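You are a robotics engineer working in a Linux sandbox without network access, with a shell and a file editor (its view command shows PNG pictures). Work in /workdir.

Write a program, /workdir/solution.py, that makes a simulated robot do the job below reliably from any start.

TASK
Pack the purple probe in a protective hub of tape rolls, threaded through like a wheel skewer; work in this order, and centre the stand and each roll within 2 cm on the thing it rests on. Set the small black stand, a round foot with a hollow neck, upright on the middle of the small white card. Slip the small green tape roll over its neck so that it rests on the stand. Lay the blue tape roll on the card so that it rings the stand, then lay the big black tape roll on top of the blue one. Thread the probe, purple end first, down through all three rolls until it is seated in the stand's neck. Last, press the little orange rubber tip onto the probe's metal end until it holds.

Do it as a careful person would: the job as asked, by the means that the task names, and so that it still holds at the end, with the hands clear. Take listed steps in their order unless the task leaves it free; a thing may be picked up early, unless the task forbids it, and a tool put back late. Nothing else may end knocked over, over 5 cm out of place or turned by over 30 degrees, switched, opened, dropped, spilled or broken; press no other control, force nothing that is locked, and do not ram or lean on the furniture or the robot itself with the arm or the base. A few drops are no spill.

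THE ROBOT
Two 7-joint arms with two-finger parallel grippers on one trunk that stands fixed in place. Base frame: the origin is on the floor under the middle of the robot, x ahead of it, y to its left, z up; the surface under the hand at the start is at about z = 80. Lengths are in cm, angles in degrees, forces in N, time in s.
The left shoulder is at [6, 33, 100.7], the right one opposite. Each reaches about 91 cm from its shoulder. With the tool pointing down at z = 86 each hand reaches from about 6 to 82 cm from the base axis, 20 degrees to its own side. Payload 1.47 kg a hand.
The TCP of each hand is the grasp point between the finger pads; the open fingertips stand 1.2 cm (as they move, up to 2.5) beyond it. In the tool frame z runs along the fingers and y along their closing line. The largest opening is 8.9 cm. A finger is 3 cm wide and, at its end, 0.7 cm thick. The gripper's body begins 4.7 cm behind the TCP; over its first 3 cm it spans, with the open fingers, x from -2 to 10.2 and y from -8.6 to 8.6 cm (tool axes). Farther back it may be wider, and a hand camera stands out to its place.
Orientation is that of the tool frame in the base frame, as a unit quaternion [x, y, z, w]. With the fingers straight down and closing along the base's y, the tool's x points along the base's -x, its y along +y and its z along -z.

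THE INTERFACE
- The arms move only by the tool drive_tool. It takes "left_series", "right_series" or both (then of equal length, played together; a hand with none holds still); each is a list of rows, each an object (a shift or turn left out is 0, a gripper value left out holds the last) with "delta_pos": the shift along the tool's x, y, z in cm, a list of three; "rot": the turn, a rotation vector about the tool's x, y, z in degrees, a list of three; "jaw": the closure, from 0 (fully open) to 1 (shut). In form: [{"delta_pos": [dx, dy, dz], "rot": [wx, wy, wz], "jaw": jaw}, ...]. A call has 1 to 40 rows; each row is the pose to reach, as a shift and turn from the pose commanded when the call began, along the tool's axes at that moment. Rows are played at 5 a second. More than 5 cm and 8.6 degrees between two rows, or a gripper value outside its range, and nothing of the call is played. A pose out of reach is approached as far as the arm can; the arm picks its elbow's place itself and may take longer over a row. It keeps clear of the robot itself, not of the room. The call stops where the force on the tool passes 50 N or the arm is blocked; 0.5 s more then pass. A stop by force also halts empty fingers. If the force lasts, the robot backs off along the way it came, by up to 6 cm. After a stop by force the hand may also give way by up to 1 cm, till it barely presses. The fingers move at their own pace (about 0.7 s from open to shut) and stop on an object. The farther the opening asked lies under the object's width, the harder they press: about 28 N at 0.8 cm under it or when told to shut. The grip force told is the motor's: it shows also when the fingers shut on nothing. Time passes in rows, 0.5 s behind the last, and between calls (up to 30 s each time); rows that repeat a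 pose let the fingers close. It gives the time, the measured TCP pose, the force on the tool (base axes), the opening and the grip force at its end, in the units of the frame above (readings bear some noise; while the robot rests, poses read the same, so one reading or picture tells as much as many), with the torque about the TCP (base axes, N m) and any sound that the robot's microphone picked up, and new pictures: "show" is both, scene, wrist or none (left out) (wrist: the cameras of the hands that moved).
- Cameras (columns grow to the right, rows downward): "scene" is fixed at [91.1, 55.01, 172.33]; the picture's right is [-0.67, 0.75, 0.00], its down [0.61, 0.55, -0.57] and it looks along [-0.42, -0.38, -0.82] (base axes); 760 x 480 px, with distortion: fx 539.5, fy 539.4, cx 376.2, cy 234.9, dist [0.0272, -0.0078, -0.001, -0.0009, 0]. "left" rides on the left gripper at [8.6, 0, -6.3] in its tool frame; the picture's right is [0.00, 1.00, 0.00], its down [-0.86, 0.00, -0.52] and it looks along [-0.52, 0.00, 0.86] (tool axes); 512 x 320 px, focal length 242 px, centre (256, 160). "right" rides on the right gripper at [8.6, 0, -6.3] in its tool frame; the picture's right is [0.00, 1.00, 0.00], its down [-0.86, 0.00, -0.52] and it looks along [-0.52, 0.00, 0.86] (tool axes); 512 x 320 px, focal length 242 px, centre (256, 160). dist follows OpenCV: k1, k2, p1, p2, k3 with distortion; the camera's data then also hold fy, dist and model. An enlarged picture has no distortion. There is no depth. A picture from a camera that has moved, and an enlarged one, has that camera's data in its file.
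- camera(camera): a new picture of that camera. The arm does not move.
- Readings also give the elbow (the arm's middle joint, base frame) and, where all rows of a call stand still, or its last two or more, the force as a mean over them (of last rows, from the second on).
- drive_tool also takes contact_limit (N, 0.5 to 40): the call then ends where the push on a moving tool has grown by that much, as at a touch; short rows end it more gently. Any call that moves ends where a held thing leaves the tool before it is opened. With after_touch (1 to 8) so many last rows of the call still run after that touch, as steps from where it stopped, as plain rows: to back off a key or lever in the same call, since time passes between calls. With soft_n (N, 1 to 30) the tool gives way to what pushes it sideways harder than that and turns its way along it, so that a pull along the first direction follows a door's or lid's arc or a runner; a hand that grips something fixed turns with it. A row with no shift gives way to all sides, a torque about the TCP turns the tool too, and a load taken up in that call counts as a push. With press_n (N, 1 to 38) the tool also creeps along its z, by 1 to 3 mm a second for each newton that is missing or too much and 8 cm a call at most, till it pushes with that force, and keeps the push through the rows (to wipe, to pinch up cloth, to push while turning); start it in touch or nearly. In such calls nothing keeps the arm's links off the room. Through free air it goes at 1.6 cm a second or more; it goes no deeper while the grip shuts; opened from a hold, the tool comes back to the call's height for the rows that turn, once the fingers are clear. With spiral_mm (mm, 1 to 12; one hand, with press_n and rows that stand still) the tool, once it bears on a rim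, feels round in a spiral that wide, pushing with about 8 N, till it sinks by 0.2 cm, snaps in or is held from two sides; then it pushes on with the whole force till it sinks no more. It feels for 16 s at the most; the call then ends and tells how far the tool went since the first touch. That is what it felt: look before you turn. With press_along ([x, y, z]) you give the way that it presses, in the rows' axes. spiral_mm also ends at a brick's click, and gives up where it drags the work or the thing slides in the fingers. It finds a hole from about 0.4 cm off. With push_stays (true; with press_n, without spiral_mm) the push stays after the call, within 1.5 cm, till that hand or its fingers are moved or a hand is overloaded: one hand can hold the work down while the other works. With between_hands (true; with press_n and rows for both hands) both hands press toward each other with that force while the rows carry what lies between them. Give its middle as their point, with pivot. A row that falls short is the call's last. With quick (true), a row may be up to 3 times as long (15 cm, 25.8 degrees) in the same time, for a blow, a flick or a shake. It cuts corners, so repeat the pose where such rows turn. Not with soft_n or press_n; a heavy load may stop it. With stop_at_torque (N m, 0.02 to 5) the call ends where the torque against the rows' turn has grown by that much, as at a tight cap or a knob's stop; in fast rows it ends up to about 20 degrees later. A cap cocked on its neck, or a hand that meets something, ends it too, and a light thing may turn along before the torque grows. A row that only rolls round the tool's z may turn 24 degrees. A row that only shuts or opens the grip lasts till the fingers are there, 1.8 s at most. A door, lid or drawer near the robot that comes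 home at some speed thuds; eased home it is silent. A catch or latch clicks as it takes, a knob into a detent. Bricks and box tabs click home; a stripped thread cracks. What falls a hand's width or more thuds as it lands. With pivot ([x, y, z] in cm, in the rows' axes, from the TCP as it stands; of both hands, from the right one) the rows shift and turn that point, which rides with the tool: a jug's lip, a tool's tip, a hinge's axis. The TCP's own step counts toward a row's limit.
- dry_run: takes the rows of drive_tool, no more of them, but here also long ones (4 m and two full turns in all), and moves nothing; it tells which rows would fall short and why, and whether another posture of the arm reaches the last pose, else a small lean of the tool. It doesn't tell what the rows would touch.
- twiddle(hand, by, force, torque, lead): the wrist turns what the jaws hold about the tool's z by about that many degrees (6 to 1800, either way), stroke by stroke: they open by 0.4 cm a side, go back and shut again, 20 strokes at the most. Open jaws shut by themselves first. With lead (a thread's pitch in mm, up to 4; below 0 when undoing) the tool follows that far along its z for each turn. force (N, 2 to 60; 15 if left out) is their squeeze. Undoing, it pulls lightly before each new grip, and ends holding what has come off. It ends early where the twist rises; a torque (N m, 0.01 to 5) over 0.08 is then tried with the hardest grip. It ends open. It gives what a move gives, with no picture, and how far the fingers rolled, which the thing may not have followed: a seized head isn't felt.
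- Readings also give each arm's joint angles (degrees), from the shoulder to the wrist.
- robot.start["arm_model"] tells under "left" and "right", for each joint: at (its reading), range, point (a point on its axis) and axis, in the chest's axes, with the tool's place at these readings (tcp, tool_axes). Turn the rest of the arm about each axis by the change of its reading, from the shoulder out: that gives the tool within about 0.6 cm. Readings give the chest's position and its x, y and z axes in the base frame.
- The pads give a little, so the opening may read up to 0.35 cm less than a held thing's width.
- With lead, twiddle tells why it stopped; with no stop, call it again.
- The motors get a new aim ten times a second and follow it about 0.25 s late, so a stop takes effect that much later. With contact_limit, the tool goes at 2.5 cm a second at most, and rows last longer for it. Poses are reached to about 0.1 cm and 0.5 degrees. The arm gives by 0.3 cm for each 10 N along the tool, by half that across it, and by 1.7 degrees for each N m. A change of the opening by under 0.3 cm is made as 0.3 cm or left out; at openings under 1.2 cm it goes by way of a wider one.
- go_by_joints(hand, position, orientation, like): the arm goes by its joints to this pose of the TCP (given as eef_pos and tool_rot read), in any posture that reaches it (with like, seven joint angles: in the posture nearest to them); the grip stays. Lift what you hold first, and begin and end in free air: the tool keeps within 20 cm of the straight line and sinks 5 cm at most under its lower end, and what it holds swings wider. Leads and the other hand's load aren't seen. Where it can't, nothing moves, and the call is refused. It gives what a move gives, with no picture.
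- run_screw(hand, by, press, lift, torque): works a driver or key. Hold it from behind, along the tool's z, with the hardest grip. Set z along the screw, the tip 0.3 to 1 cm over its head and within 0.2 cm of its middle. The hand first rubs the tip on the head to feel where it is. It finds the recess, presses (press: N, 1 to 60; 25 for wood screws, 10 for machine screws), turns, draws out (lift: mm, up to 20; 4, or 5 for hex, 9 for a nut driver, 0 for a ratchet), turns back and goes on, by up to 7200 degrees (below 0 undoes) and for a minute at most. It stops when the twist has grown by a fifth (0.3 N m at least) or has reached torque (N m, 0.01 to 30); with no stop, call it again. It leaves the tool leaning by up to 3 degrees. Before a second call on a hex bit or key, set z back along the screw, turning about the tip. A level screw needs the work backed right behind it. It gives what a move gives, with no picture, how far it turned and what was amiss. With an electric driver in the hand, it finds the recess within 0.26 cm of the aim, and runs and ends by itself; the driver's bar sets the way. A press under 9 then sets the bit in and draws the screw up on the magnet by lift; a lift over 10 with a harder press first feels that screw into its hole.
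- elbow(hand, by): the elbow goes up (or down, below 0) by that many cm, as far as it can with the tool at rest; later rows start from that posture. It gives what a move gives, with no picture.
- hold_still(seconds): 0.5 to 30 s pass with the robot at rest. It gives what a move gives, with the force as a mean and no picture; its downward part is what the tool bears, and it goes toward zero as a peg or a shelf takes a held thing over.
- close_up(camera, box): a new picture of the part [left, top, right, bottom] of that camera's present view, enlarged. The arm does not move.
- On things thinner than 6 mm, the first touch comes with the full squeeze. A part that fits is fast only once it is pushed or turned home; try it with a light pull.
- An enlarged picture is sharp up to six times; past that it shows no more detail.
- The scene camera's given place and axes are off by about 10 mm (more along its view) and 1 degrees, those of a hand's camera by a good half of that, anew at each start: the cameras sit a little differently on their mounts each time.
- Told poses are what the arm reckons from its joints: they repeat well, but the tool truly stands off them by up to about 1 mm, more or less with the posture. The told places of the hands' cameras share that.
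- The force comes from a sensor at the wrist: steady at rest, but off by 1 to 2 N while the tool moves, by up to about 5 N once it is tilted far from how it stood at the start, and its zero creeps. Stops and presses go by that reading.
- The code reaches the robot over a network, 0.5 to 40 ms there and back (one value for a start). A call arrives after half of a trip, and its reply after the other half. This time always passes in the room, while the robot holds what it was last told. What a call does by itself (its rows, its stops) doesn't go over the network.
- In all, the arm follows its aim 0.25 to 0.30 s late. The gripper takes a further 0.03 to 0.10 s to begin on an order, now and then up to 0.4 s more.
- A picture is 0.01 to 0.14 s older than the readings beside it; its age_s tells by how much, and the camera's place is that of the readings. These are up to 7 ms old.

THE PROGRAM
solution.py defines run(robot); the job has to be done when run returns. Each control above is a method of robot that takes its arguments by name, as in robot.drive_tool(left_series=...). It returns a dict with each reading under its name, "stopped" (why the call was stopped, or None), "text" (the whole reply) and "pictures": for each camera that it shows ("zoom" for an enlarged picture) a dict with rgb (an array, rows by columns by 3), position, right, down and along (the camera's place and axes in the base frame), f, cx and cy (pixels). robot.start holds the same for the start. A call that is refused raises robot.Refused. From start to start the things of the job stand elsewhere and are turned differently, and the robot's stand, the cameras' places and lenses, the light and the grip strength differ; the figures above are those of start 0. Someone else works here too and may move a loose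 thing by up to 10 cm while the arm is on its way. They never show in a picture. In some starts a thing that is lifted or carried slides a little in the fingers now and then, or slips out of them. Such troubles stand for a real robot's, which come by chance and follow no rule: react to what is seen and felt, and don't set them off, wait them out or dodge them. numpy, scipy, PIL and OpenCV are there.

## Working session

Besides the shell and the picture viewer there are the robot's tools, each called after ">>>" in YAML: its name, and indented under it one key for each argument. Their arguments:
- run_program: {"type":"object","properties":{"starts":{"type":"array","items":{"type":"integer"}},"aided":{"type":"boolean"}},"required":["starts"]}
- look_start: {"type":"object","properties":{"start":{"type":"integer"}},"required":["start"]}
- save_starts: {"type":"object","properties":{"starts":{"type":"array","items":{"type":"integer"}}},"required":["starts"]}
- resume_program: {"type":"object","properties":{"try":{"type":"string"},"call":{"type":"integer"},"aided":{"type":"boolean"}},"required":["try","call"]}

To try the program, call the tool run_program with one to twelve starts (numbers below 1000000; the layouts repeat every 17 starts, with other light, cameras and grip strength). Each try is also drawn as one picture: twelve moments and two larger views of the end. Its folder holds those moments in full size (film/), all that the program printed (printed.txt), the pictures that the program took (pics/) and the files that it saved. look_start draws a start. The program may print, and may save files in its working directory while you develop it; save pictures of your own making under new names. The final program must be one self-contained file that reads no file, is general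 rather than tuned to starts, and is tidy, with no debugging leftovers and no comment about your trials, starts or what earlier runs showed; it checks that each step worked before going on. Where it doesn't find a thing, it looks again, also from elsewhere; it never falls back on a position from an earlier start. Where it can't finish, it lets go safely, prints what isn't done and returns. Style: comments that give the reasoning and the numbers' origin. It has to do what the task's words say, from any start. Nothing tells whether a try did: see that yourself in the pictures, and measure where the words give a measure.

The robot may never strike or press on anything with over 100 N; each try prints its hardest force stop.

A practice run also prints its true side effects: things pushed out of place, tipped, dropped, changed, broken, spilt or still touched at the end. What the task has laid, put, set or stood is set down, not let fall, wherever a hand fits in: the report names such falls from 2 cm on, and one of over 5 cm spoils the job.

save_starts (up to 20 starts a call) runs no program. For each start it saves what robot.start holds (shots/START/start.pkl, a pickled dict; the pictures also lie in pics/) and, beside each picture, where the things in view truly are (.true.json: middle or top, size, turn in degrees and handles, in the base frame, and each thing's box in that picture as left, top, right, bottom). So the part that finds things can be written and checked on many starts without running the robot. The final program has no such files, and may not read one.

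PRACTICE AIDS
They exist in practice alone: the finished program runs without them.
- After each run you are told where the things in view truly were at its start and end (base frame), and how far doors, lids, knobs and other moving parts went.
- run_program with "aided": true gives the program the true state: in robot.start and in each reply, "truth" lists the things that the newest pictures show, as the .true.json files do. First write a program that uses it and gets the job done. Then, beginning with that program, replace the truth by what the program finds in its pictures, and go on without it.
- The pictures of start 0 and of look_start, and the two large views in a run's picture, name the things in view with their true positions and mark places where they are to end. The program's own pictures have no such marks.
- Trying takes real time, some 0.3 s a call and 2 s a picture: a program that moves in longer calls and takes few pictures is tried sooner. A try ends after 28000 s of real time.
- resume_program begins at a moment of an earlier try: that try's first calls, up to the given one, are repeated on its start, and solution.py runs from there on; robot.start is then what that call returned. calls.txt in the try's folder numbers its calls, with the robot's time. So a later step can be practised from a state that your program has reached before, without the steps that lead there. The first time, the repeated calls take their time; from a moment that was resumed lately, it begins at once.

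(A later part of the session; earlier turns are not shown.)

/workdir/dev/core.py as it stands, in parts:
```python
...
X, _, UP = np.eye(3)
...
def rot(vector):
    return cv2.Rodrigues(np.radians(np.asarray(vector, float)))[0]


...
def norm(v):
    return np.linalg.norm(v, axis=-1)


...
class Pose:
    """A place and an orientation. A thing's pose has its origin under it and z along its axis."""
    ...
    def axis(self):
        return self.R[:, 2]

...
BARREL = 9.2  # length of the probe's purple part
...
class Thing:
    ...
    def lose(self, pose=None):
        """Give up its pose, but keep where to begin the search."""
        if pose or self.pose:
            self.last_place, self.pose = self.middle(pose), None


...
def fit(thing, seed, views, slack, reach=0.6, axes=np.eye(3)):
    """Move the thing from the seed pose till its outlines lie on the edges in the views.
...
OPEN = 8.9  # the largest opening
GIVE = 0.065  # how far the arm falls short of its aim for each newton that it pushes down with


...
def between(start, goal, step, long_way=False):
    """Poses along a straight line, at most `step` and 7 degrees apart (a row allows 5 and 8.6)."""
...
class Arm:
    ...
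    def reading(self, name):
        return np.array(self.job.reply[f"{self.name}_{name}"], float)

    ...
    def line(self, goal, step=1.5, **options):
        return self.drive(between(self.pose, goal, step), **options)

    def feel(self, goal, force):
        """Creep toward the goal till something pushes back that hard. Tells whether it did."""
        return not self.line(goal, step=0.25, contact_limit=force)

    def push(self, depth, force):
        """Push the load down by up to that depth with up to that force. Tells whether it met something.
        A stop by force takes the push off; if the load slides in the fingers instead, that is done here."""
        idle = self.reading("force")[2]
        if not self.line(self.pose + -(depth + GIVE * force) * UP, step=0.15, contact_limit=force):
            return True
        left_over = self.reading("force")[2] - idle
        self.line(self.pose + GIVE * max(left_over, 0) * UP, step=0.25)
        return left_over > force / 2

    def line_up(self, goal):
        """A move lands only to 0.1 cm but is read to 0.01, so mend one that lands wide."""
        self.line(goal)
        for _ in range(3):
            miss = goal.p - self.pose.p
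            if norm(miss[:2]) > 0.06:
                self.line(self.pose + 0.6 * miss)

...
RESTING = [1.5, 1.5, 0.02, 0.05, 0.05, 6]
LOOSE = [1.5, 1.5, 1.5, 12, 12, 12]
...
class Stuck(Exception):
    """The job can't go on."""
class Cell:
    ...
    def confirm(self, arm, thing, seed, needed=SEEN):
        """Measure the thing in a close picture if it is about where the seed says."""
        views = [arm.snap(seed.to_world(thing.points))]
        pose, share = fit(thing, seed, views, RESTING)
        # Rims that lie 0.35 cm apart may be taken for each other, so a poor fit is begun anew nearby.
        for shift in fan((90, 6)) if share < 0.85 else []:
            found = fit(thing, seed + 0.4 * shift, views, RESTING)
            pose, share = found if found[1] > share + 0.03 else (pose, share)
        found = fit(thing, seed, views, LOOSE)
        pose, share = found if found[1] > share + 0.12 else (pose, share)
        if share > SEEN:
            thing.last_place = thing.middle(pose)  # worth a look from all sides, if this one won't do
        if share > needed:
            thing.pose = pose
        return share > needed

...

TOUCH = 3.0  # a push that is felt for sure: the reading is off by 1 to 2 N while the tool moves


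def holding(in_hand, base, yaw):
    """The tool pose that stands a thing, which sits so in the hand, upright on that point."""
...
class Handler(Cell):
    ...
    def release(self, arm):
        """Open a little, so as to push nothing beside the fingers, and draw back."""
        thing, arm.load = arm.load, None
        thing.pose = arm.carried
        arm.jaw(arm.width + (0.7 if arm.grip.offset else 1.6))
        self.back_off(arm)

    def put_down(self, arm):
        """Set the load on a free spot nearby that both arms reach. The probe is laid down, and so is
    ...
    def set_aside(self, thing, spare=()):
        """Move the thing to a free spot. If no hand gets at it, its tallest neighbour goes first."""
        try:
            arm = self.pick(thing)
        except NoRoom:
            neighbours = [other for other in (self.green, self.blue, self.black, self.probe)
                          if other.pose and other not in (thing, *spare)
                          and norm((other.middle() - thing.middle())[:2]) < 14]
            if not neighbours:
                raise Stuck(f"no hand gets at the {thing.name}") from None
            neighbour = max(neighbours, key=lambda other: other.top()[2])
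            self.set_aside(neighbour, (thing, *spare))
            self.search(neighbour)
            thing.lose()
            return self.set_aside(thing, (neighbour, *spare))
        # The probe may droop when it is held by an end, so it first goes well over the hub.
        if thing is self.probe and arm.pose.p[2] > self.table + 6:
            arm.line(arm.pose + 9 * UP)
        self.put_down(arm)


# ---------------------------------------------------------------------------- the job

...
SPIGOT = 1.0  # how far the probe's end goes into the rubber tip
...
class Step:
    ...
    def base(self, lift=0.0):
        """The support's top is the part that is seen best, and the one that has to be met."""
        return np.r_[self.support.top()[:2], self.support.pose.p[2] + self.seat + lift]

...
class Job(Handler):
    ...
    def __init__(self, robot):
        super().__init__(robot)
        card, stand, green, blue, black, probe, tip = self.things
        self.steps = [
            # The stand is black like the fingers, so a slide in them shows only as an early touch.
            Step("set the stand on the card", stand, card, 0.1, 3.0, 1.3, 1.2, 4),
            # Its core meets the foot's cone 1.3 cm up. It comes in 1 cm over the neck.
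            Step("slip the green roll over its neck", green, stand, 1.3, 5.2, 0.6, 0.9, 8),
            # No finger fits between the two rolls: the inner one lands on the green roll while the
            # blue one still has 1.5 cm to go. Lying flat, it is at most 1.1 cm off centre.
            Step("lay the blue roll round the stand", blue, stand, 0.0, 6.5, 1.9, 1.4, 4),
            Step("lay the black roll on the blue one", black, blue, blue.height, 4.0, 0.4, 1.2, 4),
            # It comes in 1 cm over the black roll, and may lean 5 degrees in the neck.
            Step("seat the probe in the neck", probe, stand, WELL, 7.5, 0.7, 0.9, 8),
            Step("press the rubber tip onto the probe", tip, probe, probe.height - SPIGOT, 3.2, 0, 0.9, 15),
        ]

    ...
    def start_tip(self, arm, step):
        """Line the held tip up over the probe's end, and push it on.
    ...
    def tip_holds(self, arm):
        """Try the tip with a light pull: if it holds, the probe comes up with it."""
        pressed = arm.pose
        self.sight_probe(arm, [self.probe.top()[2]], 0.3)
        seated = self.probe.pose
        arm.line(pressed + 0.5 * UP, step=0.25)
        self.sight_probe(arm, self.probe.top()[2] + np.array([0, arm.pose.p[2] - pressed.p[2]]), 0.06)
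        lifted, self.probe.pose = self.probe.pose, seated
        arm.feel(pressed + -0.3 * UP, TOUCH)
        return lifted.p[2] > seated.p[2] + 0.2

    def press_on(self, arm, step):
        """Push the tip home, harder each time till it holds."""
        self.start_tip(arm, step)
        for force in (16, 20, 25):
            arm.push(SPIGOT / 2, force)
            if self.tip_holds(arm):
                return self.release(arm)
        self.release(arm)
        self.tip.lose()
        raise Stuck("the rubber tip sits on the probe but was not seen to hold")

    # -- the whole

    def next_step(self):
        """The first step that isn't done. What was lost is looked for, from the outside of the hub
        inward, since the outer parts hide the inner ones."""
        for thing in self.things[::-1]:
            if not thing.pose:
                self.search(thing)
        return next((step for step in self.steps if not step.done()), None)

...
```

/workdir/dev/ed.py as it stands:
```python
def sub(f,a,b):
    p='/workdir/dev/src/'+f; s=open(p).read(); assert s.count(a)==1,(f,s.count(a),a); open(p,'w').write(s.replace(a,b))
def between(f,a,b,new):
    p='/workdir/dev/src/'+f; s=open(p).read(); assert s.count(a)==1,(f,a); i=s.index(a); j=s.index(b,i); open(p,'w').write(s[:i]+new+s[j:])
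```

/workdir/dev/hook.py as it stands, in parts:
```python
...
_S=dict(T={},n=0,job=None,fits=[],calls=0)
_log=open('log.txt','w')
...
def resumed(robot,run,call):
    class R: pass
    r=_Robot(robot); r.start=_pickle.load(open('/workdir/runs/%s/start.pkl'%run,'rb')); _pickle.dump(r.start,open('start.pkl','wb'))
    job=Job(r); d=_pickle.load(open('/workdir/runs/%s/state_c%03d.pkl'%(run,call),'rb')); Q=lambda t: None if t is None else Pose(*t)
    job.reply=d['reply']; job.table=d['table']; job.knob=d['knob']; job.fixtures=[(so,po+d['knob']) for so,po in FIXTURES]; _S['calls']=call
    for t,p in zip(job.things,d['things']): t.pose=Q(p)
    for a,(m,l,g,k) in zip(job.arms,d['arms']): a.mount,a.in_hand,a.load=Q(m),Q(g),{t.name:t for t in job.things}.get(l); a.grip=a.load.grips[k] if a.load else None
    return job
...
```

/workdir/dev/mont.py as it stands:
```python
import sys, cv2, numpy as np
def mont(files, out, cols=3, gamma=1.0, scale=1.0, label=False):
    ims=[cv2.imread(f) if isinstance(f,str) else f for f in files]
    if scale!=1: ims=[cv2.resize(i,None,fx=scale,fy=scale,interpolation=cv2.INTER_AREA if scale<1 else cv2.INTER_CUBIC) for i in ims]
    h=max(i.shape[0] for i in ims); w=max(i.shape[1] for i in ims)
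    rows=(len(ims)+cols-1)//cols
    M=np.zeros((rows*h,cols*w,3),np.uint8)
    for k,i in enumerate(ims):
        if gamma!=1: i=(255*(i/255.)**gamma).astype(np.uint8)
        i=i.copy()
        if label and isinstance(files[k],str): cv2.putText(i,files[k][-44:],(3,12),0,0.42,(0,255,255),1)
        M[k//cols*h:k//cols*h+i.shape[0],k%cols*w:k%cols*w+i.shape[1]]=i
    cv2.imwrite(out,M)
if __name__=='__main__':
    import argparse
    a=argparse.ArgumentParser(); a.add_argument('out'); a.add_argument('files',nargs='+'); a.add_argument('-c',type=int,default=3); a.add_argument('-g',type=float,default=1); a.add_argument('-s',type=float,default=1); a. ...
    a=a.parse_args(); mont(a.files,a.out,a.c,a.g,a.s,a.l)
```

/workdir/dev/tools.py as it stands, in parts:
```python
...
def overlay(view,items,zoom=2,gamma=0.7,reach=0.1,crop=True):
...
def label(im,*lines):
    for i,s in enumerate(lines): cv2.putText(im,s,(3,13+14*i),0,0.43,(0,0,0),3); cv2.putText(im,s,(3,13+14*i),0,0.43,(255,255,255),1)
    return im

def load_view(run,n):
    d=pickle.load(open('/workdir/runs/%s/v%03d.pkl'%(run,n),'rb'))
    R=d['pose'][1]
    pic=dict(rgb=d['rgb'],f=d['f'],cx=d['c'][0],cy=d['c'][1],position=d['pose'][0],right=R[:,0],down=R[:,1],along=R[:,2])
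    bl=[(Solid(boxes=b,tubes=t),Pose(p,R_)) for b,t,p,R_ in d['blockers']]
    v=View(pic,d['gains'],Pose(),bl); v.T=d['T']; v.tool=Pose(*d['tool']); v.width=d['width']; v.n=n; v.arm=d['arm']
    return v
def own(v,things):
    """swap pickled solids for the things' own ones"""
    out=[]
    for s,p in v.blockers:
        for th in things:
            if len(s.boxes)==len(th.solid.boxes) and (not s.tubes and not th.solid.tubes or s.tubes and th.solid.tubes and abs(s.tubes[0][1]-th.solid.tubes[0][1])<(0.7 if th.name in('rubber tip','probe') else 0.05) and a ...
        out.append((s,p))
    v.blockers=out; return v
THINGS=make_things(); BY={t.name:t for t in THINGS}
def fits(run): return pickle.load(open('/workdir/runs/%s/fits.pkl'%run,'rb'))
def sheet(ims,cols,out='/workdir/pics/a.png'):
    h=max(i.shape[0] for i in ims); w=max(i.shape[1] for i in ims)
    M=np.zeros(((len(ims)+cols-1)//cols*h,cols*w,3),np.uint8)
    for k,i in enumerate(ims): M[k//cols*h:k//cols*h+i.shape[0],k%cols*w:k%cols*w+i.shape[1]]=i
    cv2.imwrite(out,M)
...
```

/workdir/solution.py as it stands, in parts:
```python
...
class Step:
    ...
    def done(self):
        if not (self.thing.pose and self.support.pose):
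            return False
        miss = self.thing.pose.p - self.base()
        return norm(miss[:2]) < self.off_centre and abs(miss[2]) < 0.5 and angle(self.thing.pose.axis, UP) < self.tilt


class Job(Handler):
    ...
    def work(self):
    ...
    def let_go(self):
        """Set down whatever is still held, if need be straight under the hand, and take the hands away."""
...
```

```bash
cd /workdir; cat dev/src/c_vision.py | sed -n 1,200p; sed -n '/def probe_seeds/,/^def /p' dev/src/d_spot.py
```

```text
# ---------------------------------------------------------------------------- seeing


def white_balance(rgb):
    """Gains that make the picture's commonest hue, the grey of bench and floor, neutral."""
    pixels = rgb.reshape(-1, 3).astype(np.float32)
    pixels = pixels[(pixels.min(1) > 25) & (pixels.max(1) < 200)]
    return 1 / np.median(pixels / pixels.mean(1, keepdims=True), axis=0)


class Camera:
    """A pinhole camera, whose frame has the picture's right, down and along as axes.

    `blockers` are the solids that may hide things from it, each with its pose.
    """

    def __init__(self, pose, picture, blockers=()):
        self.pose, self.blockers = pose, blockers
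        self.focal = picture["f"]
        self.centre = np.array([picture["cx"], picture["cy"]]) - 0.5
        self.size = np.array(picture["rgb"].shape[1::-1])

    def project(self, points):
        local = self.pose.to_local(points)
        return self.centre + self.focal * local[..., :2] / np.maximum(local[..., 2:], 0.5)

    def scale(self, points):
        """Pixels per cm at these points."""
        return self.focal / np.maximum(self.pose.to_local(points)[..., 2], 0.5)

    def rays(self, pixels):
        flat = (pixels - self.centre) / self.focal
        return np.concatenate([flat, np.ones_like(flat[..., :1])], -1) @ self.pose.R.T

    def on_level(self, pixels, z):
        rays = self.rays(pixels)
        return self.pose.p + rays * (z - self.pose.p[2]) / np.minimum(rays[..., 2:], -1e-3)

    def shows(self, points, thing, pose, alone=False):
        """Which of these points of a thing at that pose lie in the picture with nothing in front;
        `alone` leaves all other things out."""
        pixels = self.project(points)
        steps = np.geomspace(0.1, 0.8 * norm(self.pose.p - points[0]), 60)[:, None]
        sight = points[:, None] + unit(self.pose.p - points)[:, None] * steps
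        shown = np.all((pixels > 3) & (pixels < self.size - 4), axis=-1)
        shown &= thing.solid.distance(pose.to_local(sight)).min(1) > -0.06
        for solid, place in self.blockers:
            if solid is not thing.solid and not alone:
                shown &= solid.distance(place.to_local(sight)).min(1) > 0.03
        return shown


def told_pose(picture):
    axes = np.column_stack([picture[name] for name in ("right", "down", "along")])
    return Pose(picture["position"], Rotation.from_matrix(axes).as_matrix())


class View(Camera):
    """A picture with its camera; `mount` is where the camera truly is, seen from its told pose."""

    def __init__(self, picture, gains, mount=Pose(), blockers=()):
        self.told = told_pose(picture)
        super().__init__(self.told @ mount, picture, blockers)
        self.rgb = picture["rgb"].astype(np.float32) * gains
        self.shades = {}

    def shade(self, name):
        """That shade over the whole picture, and the grain of its slope."""
        if name not in self.shades:
            image = cv2.GaussianBlur(SHADES[name](*cv2.split(self.rgb)), (0, 0), 0.8)
            self.shades[name] = image, 0.15 + 1.5 * np.median(np.abs(np.diff(image)))
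        return self.shades[name]


def sample(image, pixels):
    return cv2.remap(image, pixels.astype(np.float32), None, cv2.INTER_LINEAR,
                     borderMode=cv2.BORDER_REPLICATE)


def trace(view, points, count=72):
    """Places spread evenly round the hull of the points as seen, and its outward normals."""
    hull = points[cv2.convexHull(view.project(points).astype(np.float32), returnPoints=False)[:, 0]]
    hull = np.vstack([hull, hull[:1]])
    steps = np.diff(view.project(hull), axis=0)
    arc = np.r_[0, np.cumsum(norm(steps))]
    at = (np.arange(count) + 0.5) * arc[-1] / count
    side = np.clip(np.searchsorted(arc, at) - 1, 0, max(len(steps) - 1, 0))
    places = np.column_stack([np.interp(at, arc, coordinate) for coordinate in hull.T])
    return places, unit(steps[side])[:, ::-1] * [1, -1]


def find_edges(thing, pose, view, reach):
    """Look up to `reach` to both sides of the thing's outlines for the steepest edge.

    Gives, for each place that is in view: the place, the normal of the plane through the camera
    and the edge, the pixels per cm there, how far the edge stands out of the grain (0 to 1), and
    the outline's weight.
    """
    found = []
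    for outline in thing.outlines:
        places, normals = trace(view, pose.to_world(outline.points))
        shown = view.shows(places, thing, pose) & (pose.to_local(places)[:, 2] > outline.root)
        if not shown.any():
            continue
        places, normals = places[shown], normals[shown]
        image, grain = view.shade(outline.shade or "light")
        pixels, scale, tangents = view.project(places), view.scale(places), normals[:, ::-1] * [1, -1]
        step = np.maximum(reach * scale / 14, 0.25)
        offsets = np.arange(-15, 16) * step[:, None]
        lines = pixels[:, None] + offsets[..., None] * normals[:, None]
        profile = np.mean([sample(image, lines + k * tangents[:, None]) for k in (-1.5, 0, 1.5)], axis=0)
        fall = (profile[:, :-2] - profile[:, 2:]) / np.minimum(2 * step, 2)[:, None]
        fall = np.maximum(fall, 0) if outline.shade else np.abs(fall)
        peak = np.argmax(fall * np.hanning(41)[6:-6], axis=1)[:, None]
        near = np.abs(np.arange(29) - peak) * step[:, None] <= np.maximum(step, 1.5)[:, None]
        height = np.take_along_axis(fall, peak, 1)
        crest = np.maximum(fall - 0.5 * height, 0) * near + 1e-9
        edge = pixels + normals * ((crest * offsets[:, 1:-1]).sum(1) / crest.sum(1))[:, None]
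        planes = unit(np.cross(view.rays(edge), view.rays(edge + tangents)))
        clear = np.clip(height[:, 0] / grain / 2 - 0.75, 0, 1)
        found.append((places, planes, scale, clear, np.full(len(places), outline.weight)))
    return [np.concatenate(part) for part in zip(*found)] or [np.zeros((0, 3))] * 2 + [np.zeros(0)] * 3


def wrong_tape(roll, pose, views):
    """Whether another roll lies there; the two big ones have like cores, so edges don't part them.
    Blue less red is 0.2 to 0.4 of their sum on blue tape, and under 0.06 on the others."""
    places = pose.to_world(turned([(roll.height, roll.radius - 0.6), (roll.height / 2, roll.radius)], 24))
    r, _, b = np.vstack([sample(view.rgb, view.project(places)[None])[0, view.shows(places, roll, pose)]
                         for view in views]).T
    return len(r) > 0 and (np.mean(b - r > 0.12 * (b + r + 10)) > 0.3) != (roll.hue == "blue")


def fit(thing, seed, views, slack, reach=0.6, axes=np.eye(3)):
    """Move the thing from the seed pose till its outlines lie on the edges in the views.

    `slack` tells how far the seed may be off: three shifts and three turns about `axes`. Gives the
    pose, and the share of the outline in view that has an edge on it.
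    """
    basis = np.kron(np.eye(2), axes) * np.r_[slack[:3], np.radians(slack[3:])]
    pivot, change, pose = thing.middle(seed), np.zeros(6), seed
    for width in np.geomspace(reach, 0.1, 6):
        edges = [find_edges(thing, pose, view, width) for view in views]
        places, planes, scale, clear, weight = (np.concatenate(part) for part in zip(*edges))
        if len(places) < 15 * len(views):
            return seed, 0.0
        eyes = np.concatenate([np.tile(view.pose.p, (len(e[0]), 1)) for view, e in zip(views, edges)])
        misses = np.sum(planes * (places - eyes), axis=1)
        slopes = np.c_[planes, np.cross(places - thing.middle(pose), planes)] @ basis
        misses -= slopes @ change
        tolerance = np.maximum(0.3 * width, 0.8 / scale)
        # Neighbouring places err together, so each counts as if it were 0.4 mm and a pixel off.
        trust = weight * clear / (0.04 ** 2 + 1 / scale ** 2)
        for _ in range(4):
            weights = trust / (1 + ((misses + slopes @ change) / tolerance) ** 2) ** 2
            change = -np.linalg.solve(slopes.T * weights @ slopes + np.eye(6), slopes.T * weights @ misses)
        motion = basis @ change
        turn = rot(np.degrees(motion[3:]))
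        pose = Pose(pivot + motion[:3] + turn @ (seed.p - pivot), turn @ seed.R)
    on_edge = np.abs(misses + slopes @ change) < np.maximum(0.06, 1 / scale)
    if norm(change) > 4 or (isinstance(thing, Roll) and wrong_tape(thing, pose, views)):
        return seed, 0.0
    return pose, float(np.average(clear * on_edge, weights=weight))


def agreement(thing, pose, views):
    """The mean share over views from several places; the arm's errors shift each by some 0.1 cm."""
    return np.mean([fit(thing, pose, [view], [0.1, 0.1, 0.1, 0.3, 0.3, 0.3], 0.3)[1] for view in views])


def probe_seeds(probe, view, z):
    """The probe lying along each purple patch, either way round, with its barrel on the patch."""
    seeds = []
    for points in coloured(probe, view, z):
        middle = points.mean(0)
        line = np.linalg.svd(points - middle, full_matrices=False)[2][0]
        for axis in (line, -line):
            ends = np.percentile((points - middle) @ axis, [0.5, 99.5])
            seeds.append(probe.about(middle + (ends.mean() + (probe.height - BARREL) / 2) * axis, axis))
    return seeds


def fan(*cones):
```

```bash
cd /workdir/dev; cat > t_tmp.py <<'EOF'
from tools import *
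run='051_start183'; F=fits(run); probe=BY['probe']; ims=[]
for n in (49,50,51,53):
    f=max((f for f in F if f['n']==n and f['name']=='probe' and (f['slack'][2]<1 or n==53)),key=lambda f:f['q']); v=own(load_view(run,n),THINGS); p=Pose(*f['pose'])
    r=p@Pose(BARREL*UP,rot([180,0,0]))
    r,q=fit(probe,r,[v],f['slack'],axes=f['axes'])
    ims.append(label(overlay(v,[(probe,p)]),'v%d as taken %.2f'%(n,f['q']),'reversed %.2f'%q))
sheet(ims,4)
EOF
python3 t_tmp.py
```

```text
(no output)
```

View /workdir/pics/a.png

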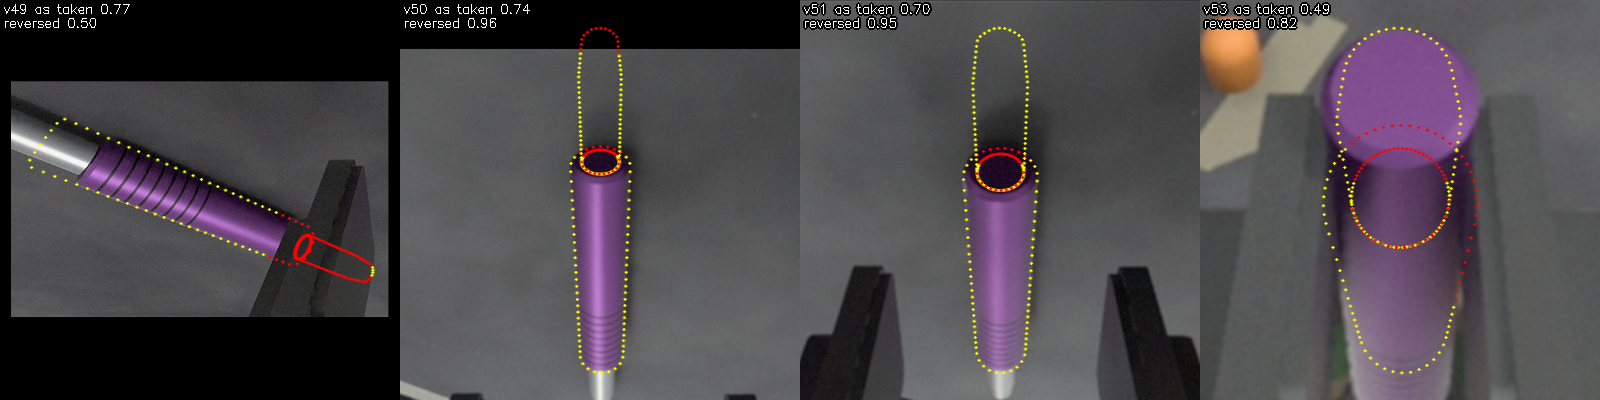

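```bash
cd /workdir/dev; cat > t_tmp.py <<'EOF'
from tools import *
import os
probe=BY['probe']; res=[]
for d in sorted(glob.glob('/workdir/runs/04[4-9]*')+glob.glob('/workdir/runs/05*')):
    run=os.path.basename(d)
    if not os.path.exists(d+'/fits.pkl'): continue
    best={}
    for f in fits(run):
        if f['name']=='probe' and f['who']=='confirm' and f['slack'][2]<1 and abs(f['seed'][1][2,2])<0.7:
            if f['n'] not in best or f['q']>best[f['n']]['q']: best[f['n']]=f
    for n,f in best.items():
        if f['q']<0.5 or not os.path.exists(d+'/v%03d.pkl'%n): continue
        v=own(load_view(run,n),THINGS); p=Pose(*f['pose'])
        r,q=fit(probe,p@Pose(BARREL*UP,rot([180,0,0])),[v],f['slack'])
        res.append((round(q-f['q'],2),round(f['q'],2),round(q,2),run[-8:],n))
res.sort(reverse=True); print(len(res)); [print(r) for r in res[:14]]
print(sorted(r[1] for r in res)[:20])
EOF
python3 t_tmp.py
```

```text
171
(0.24, 0.7, 0.95, 'start183', 51)
(0.22, 0.74, 0.96, 'start183', 50)
(0.04, 0.89, 0.93, 'start183', 26)
(0.01, 0.89, 0.9, 'start186', 25)
(0.01, 0.82, 0.84, 'start183', 26)
(-0.0, 0.9, 0.89, 'start165', 25)
(-0.01, 0.89, 0.88, 'start165', 26)
(-0.01, 0.86, 0.85, 'start182', 24)
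(-0.02, 0.92, 0.9, 'start148', 25)
(-0.02, 0.9, 0.88, '_start16', 26)
(-0.02, 0.9, 0.87, 'start118', 25)
(-0.03, 0.96, 0.93, 'start116', 23)
(-0.03, 0.94, 0.91, 'start124', 26)
(-0.03, 0.93, 0.9, 'start121', 27)
[0.7, 0.74, 0.77, 0.78, 0.79, 0.82, 0.86, 0.88, 0.88, 0.89, 0.89, 0.89, 0.89, 0.9, 0.9, 0.9, 0.91, 0.91, 0.91, 0.92]
```

```bash
cd /workdir/dev; python3 - <<'EOF'
from ed import *
sub('f_cell.py','''        found = fit(thing, seed, views, LOOSE)
        pose, share = found if found[1] > share + 0.12 else (pose, share)
''','''        # It may be tilted after all; and the barrel of a lying probe fits as well the other way round.
        rivals = [(seed, LOOSE)]
        if thing is self.probe and seed.axis[2] < 0.7:
            rivals.append((pose @ Pose(BARREL * UP, rot([180, 0, 0])), RESTING))
        for rival, slack in rivals:
            found = fit(thing, rival, views, slack)
            pose, share = found if found[1] > share + 0.12 else (pose, share)
''')
sub('e_arm.py','''GIVE = 0.065  # how far the arm falls short of its aim for each newton that it pushes down with
''','''GIVE = 0.08  # about how far the arm falls short of its aim for each newton that it pushes down with
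''')
between('e_arm.py','''    def push(self''','''    def line_up(self''','''    def push(self, depth, force):
        """Push the load down by up to that depth with up to that force. Tells whether it met something.
        A stop by force takes the push off again; if the load slides in the fingers first, that is done here."""
        idle = self.reading("force")[2]
        stopped = not self.line(self.pose + -(depth + GIVE * force) * UP, step=0.15, contact_limit=force)
        met = stopped or self.reading("force")[2] - idle > force / 2
        for _ in range(4):
            left_over = self.reading("force")[2] - idle
            if left_over > TOUCH:
                self.line(self.pose + GIVE * left_over * UP, step=0.25)
        return met

''')
sub('g_job.py','''TOUCH = 3.0  # a push that is felt for sure: the reading is off by 1 to 2 N while the tool moves


''','''
''')
sub('e_arm.py','''GIVE = 0.08''','''TOUCH = 3.0  # a push that is felt for sure: the reading is off by 1 to 2 N while the tool moves
GIVE = 0.08''')
sub('g_job.py','''        arm.line(pressed + 0.5 * UP, step=0.25)
''','''        for _ in range(4):  # part of a lift may go to the last of the push
            if arm.pose.p[2] < pressed.p[2] + 0.35:
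                arm.line(pressed + 0.5 * UP, step=0.25)
''')
between('g_job.py','''    def press_on(self''','''    # -- the whole''','''    def press_on(self, arm, step):
        """Push the tip home, harder each time till it holds. A tip that was taken from the probe's end
        goes straight back down, since the probe may hang on it."""
        if norm(self.tip.pose.p - step.base()) < 1.5:
            arm.feel(arm.pose + -2.5 * UP, TOUCH)
        else:
            self.start_tip(arm, step)
        for force in (16, 20, 25):
            arm.push(SPIGOT / 2, force)
            if self.tip_holds(arm):
                self.release(arm)
                self.tip.pose = Pose(step.base())
                return
        self.release(arm)
        self.tip.lose()
        raise Stuck("the rubber tip sits on the probe but was not seen to hold")

''')
sub('g_job.py','''                self.put_down(arm)
                probe.lose()
''','''                self.doubted.append(probe)
''')
sub('g_job.py','''                self.put_down(arm)
                for thing in [other.thing for other in earlier] or [self.card]:
                    thing.lose()
''','''                self.doubted += [other.thing for other in earlier] or [self.card]
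''')
sub('g_job.py','''        card, stand, green, blue, black, probe, tip = self.things
        self.steps''','''        self.doubted = []  # things to be looked for anew; till the hands are empty they still count as obstacles
        card, stand, green, blue, black, probe, tip = self.things
        self.steps''')
sub('g_job.py','''        for thing in self.things[::-1]:
            if not thing.pose:''','''        while self.doubted:
            self.doubted.pop().lose()
        for thing in self.things[::-1]:
            if not thing.pose:''')
EOF
cd ..; python3 dev/build.py; grep -n -B3 -A6 "^# -* handling" dev/core.py; sed -n '/^def run/,$p' dev/core.py
```

```text
1198-        raise Stuck(f"the {arm.name} camera could not be calibrated")
1199-
1200-
1201:# ---------------------------------------------------------------------------- handling
1202-
1203-
1204-def holding(in_hand, base, yaw):
1205-    """The tool pose that stands a thing, which sits so in the hand, upright on that point."""
1206-    R = attitude(yaw) @ swing(in_hand.axis, -UP)
1207-    return Pose(base - R @ in_hand.p, R)
def run(robot):
    job = Job(robot)
    try:
        job.work()
    except (Stuck, Setback, robot.Refused) as reason:
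        print(f"Stopped: {reason}.")
    finally:
        job.let_go()
        undone = [step.words for step in job.steps if not step.done()]
        print(f"Not done: {'; '.join(undone)}." if undone else "All steps are done.")
```

```bash
cd /workdir/dev; cat build.py; cat > x_res.py <<'EOF'
def run(robot):
    job=resumed(robot,'051_start183',260)
    job.survey=lambda: None
    try:
        job.work(); print([s.done() for s in job.steps])
    finally:
        job.let_go(); _pickle.dump(_S['fits'],open('fits.pkl','wb')); _log.close()
EOF
python3 build.py hook.py x_res.py; tail -12 ../solution.py; sed -n 258,262p ../runs/051_start183/calls.txt
```

```text
import glob,sys
src=''.join(open(f).read() for f in sorted(glob.glob('/workdir/dev/src/[a-y]_*.py')))
open('/workdir/dev/core.py','w').write(src)
if len(sys.argv)>1:
    extra=''.join(open(f).read() for f in sys.argv[1:] if f!='final')
    open('/workdir/solution.py','w').write(src+extra)
_run=run
def run(robot):
    _pickle.dump(robot.start,open('start.pkl','wb'))
    try: _run(_Robot(robot))
    finally: _pickle.dump(_S['fits'],open('fits.pkl','wb')); _log.close()
def run(robot):
    job=resumed(robot,'051_start183',260)
    job.survey=lambda: None
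    try:
        job.work(); print([s.done() for s in job.steps])
    finally:
        job.let_go(); _pickle.dump(_S['fits'],open('fits.pkl','wb')); _log.close()
258 516.7 s drive_tool
259 519.1 s drive_tool
260 519.1 s close_up
261 522.2 s drive_tool
262 523.1 s drive_tool
```

>>> resume_program:
  try: "051_start183"
  call: 260

```text
start 183: the program ran to its end; ended at 552 s after 20 calls; force stops 0; side effects: none; picture: runs/052_start183/film.png
truly, at the start (base frame, cm): probe stand middle [71.5, -0.3, 82.7], turned 135.0 degrees; test log card middle [53.0, -4.8, 80.0], turned 51.0 degrees; insulating tape middle [57.2, 11.3, 80.9], turned -84.0 degrees; masking tape middle [57.5, 42.7, 81.2], turned 77.0 degrees; duct tape middle [56.7, -39.1, 82.4], turned -18.0 degrees; touch probe middle [45.6, -20.0, 80.8], turned -90.0 degrees; probe stand well top [71.5, -0.3, 80.8], turned 135.0 degrees; rubber tip middle [63.0, -12.0, 81.1], turned -90.0 degrees; plus jog button middle [69.2, 27.3, 85.6], slid to -0.0 (shut 0.0, open 0.4); minus jog button middle [69.2, 31.3, 85.6], slid to -0.0 (shut 0.0, open 0.4)
truly, at the end (base frame, cm): probe stand middle [53.1, -4.7, 82.8], turned 138.0 degrees; test log card middle [53.0, -4.8, 80.0], turned 51.0 degrees; insulating tape middle [53.3, -4.4, 82.3], turned -81.0 degrees; masking tape middle [52.8, -4.8, 81.3], turned 81.0 degrees; duct tape middle [53.4, -4.7, 85.0], turned -14.0 degrees; touch probe middle [52.9, -4.7, 87.3], turned -27.0 degrees; probe stand well top [53.1, -4.7, 80.9], turned 138.0 degrees
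truly, parts that move: plus jog button slides from 0 (shut) to 4 (open) mm: -0 at the start, -0 to -0 on the way, -0 at the end; minus jog button slides from 0 (shut) to 4 (open) mm: -0 at the start, -0 to -0 on the way, -0 at the end; meter switch turns from 0 (shut) to 60 (open) degrees: 60 at the start, 60 to 60 on the way, 60 at the end; turntable turns from 0 (shut) to 90 (open) degrees: 90 at the start, 90 to 90 on the way, 90 at the end; force plate slides from 0 (shut) to 0 (open) mm: -0 at the start, -0 to -0 on the way, -0 at the end; log button slides from 0 (shut) to 4 (open) mm: -0 at the start, -0 to -0 on the way, -0 at the end; tare button slides from 0 (shut) to 4 (open) mm: -0 at the start, -0 to -0 on the way, -0 at the end; stop knob slides from 0 (shut) to 8 (open) mm: 0 at the start, 0 to 0 on the way, 0 at the end
press the rubber tip onto the probe: done
[np.True_, np.True_, np.True_, np.True_, np.True_, np.True_]
```

```bash
cd /workdir/dev; python3 build.py hook.py
```

```text
(no output)
```

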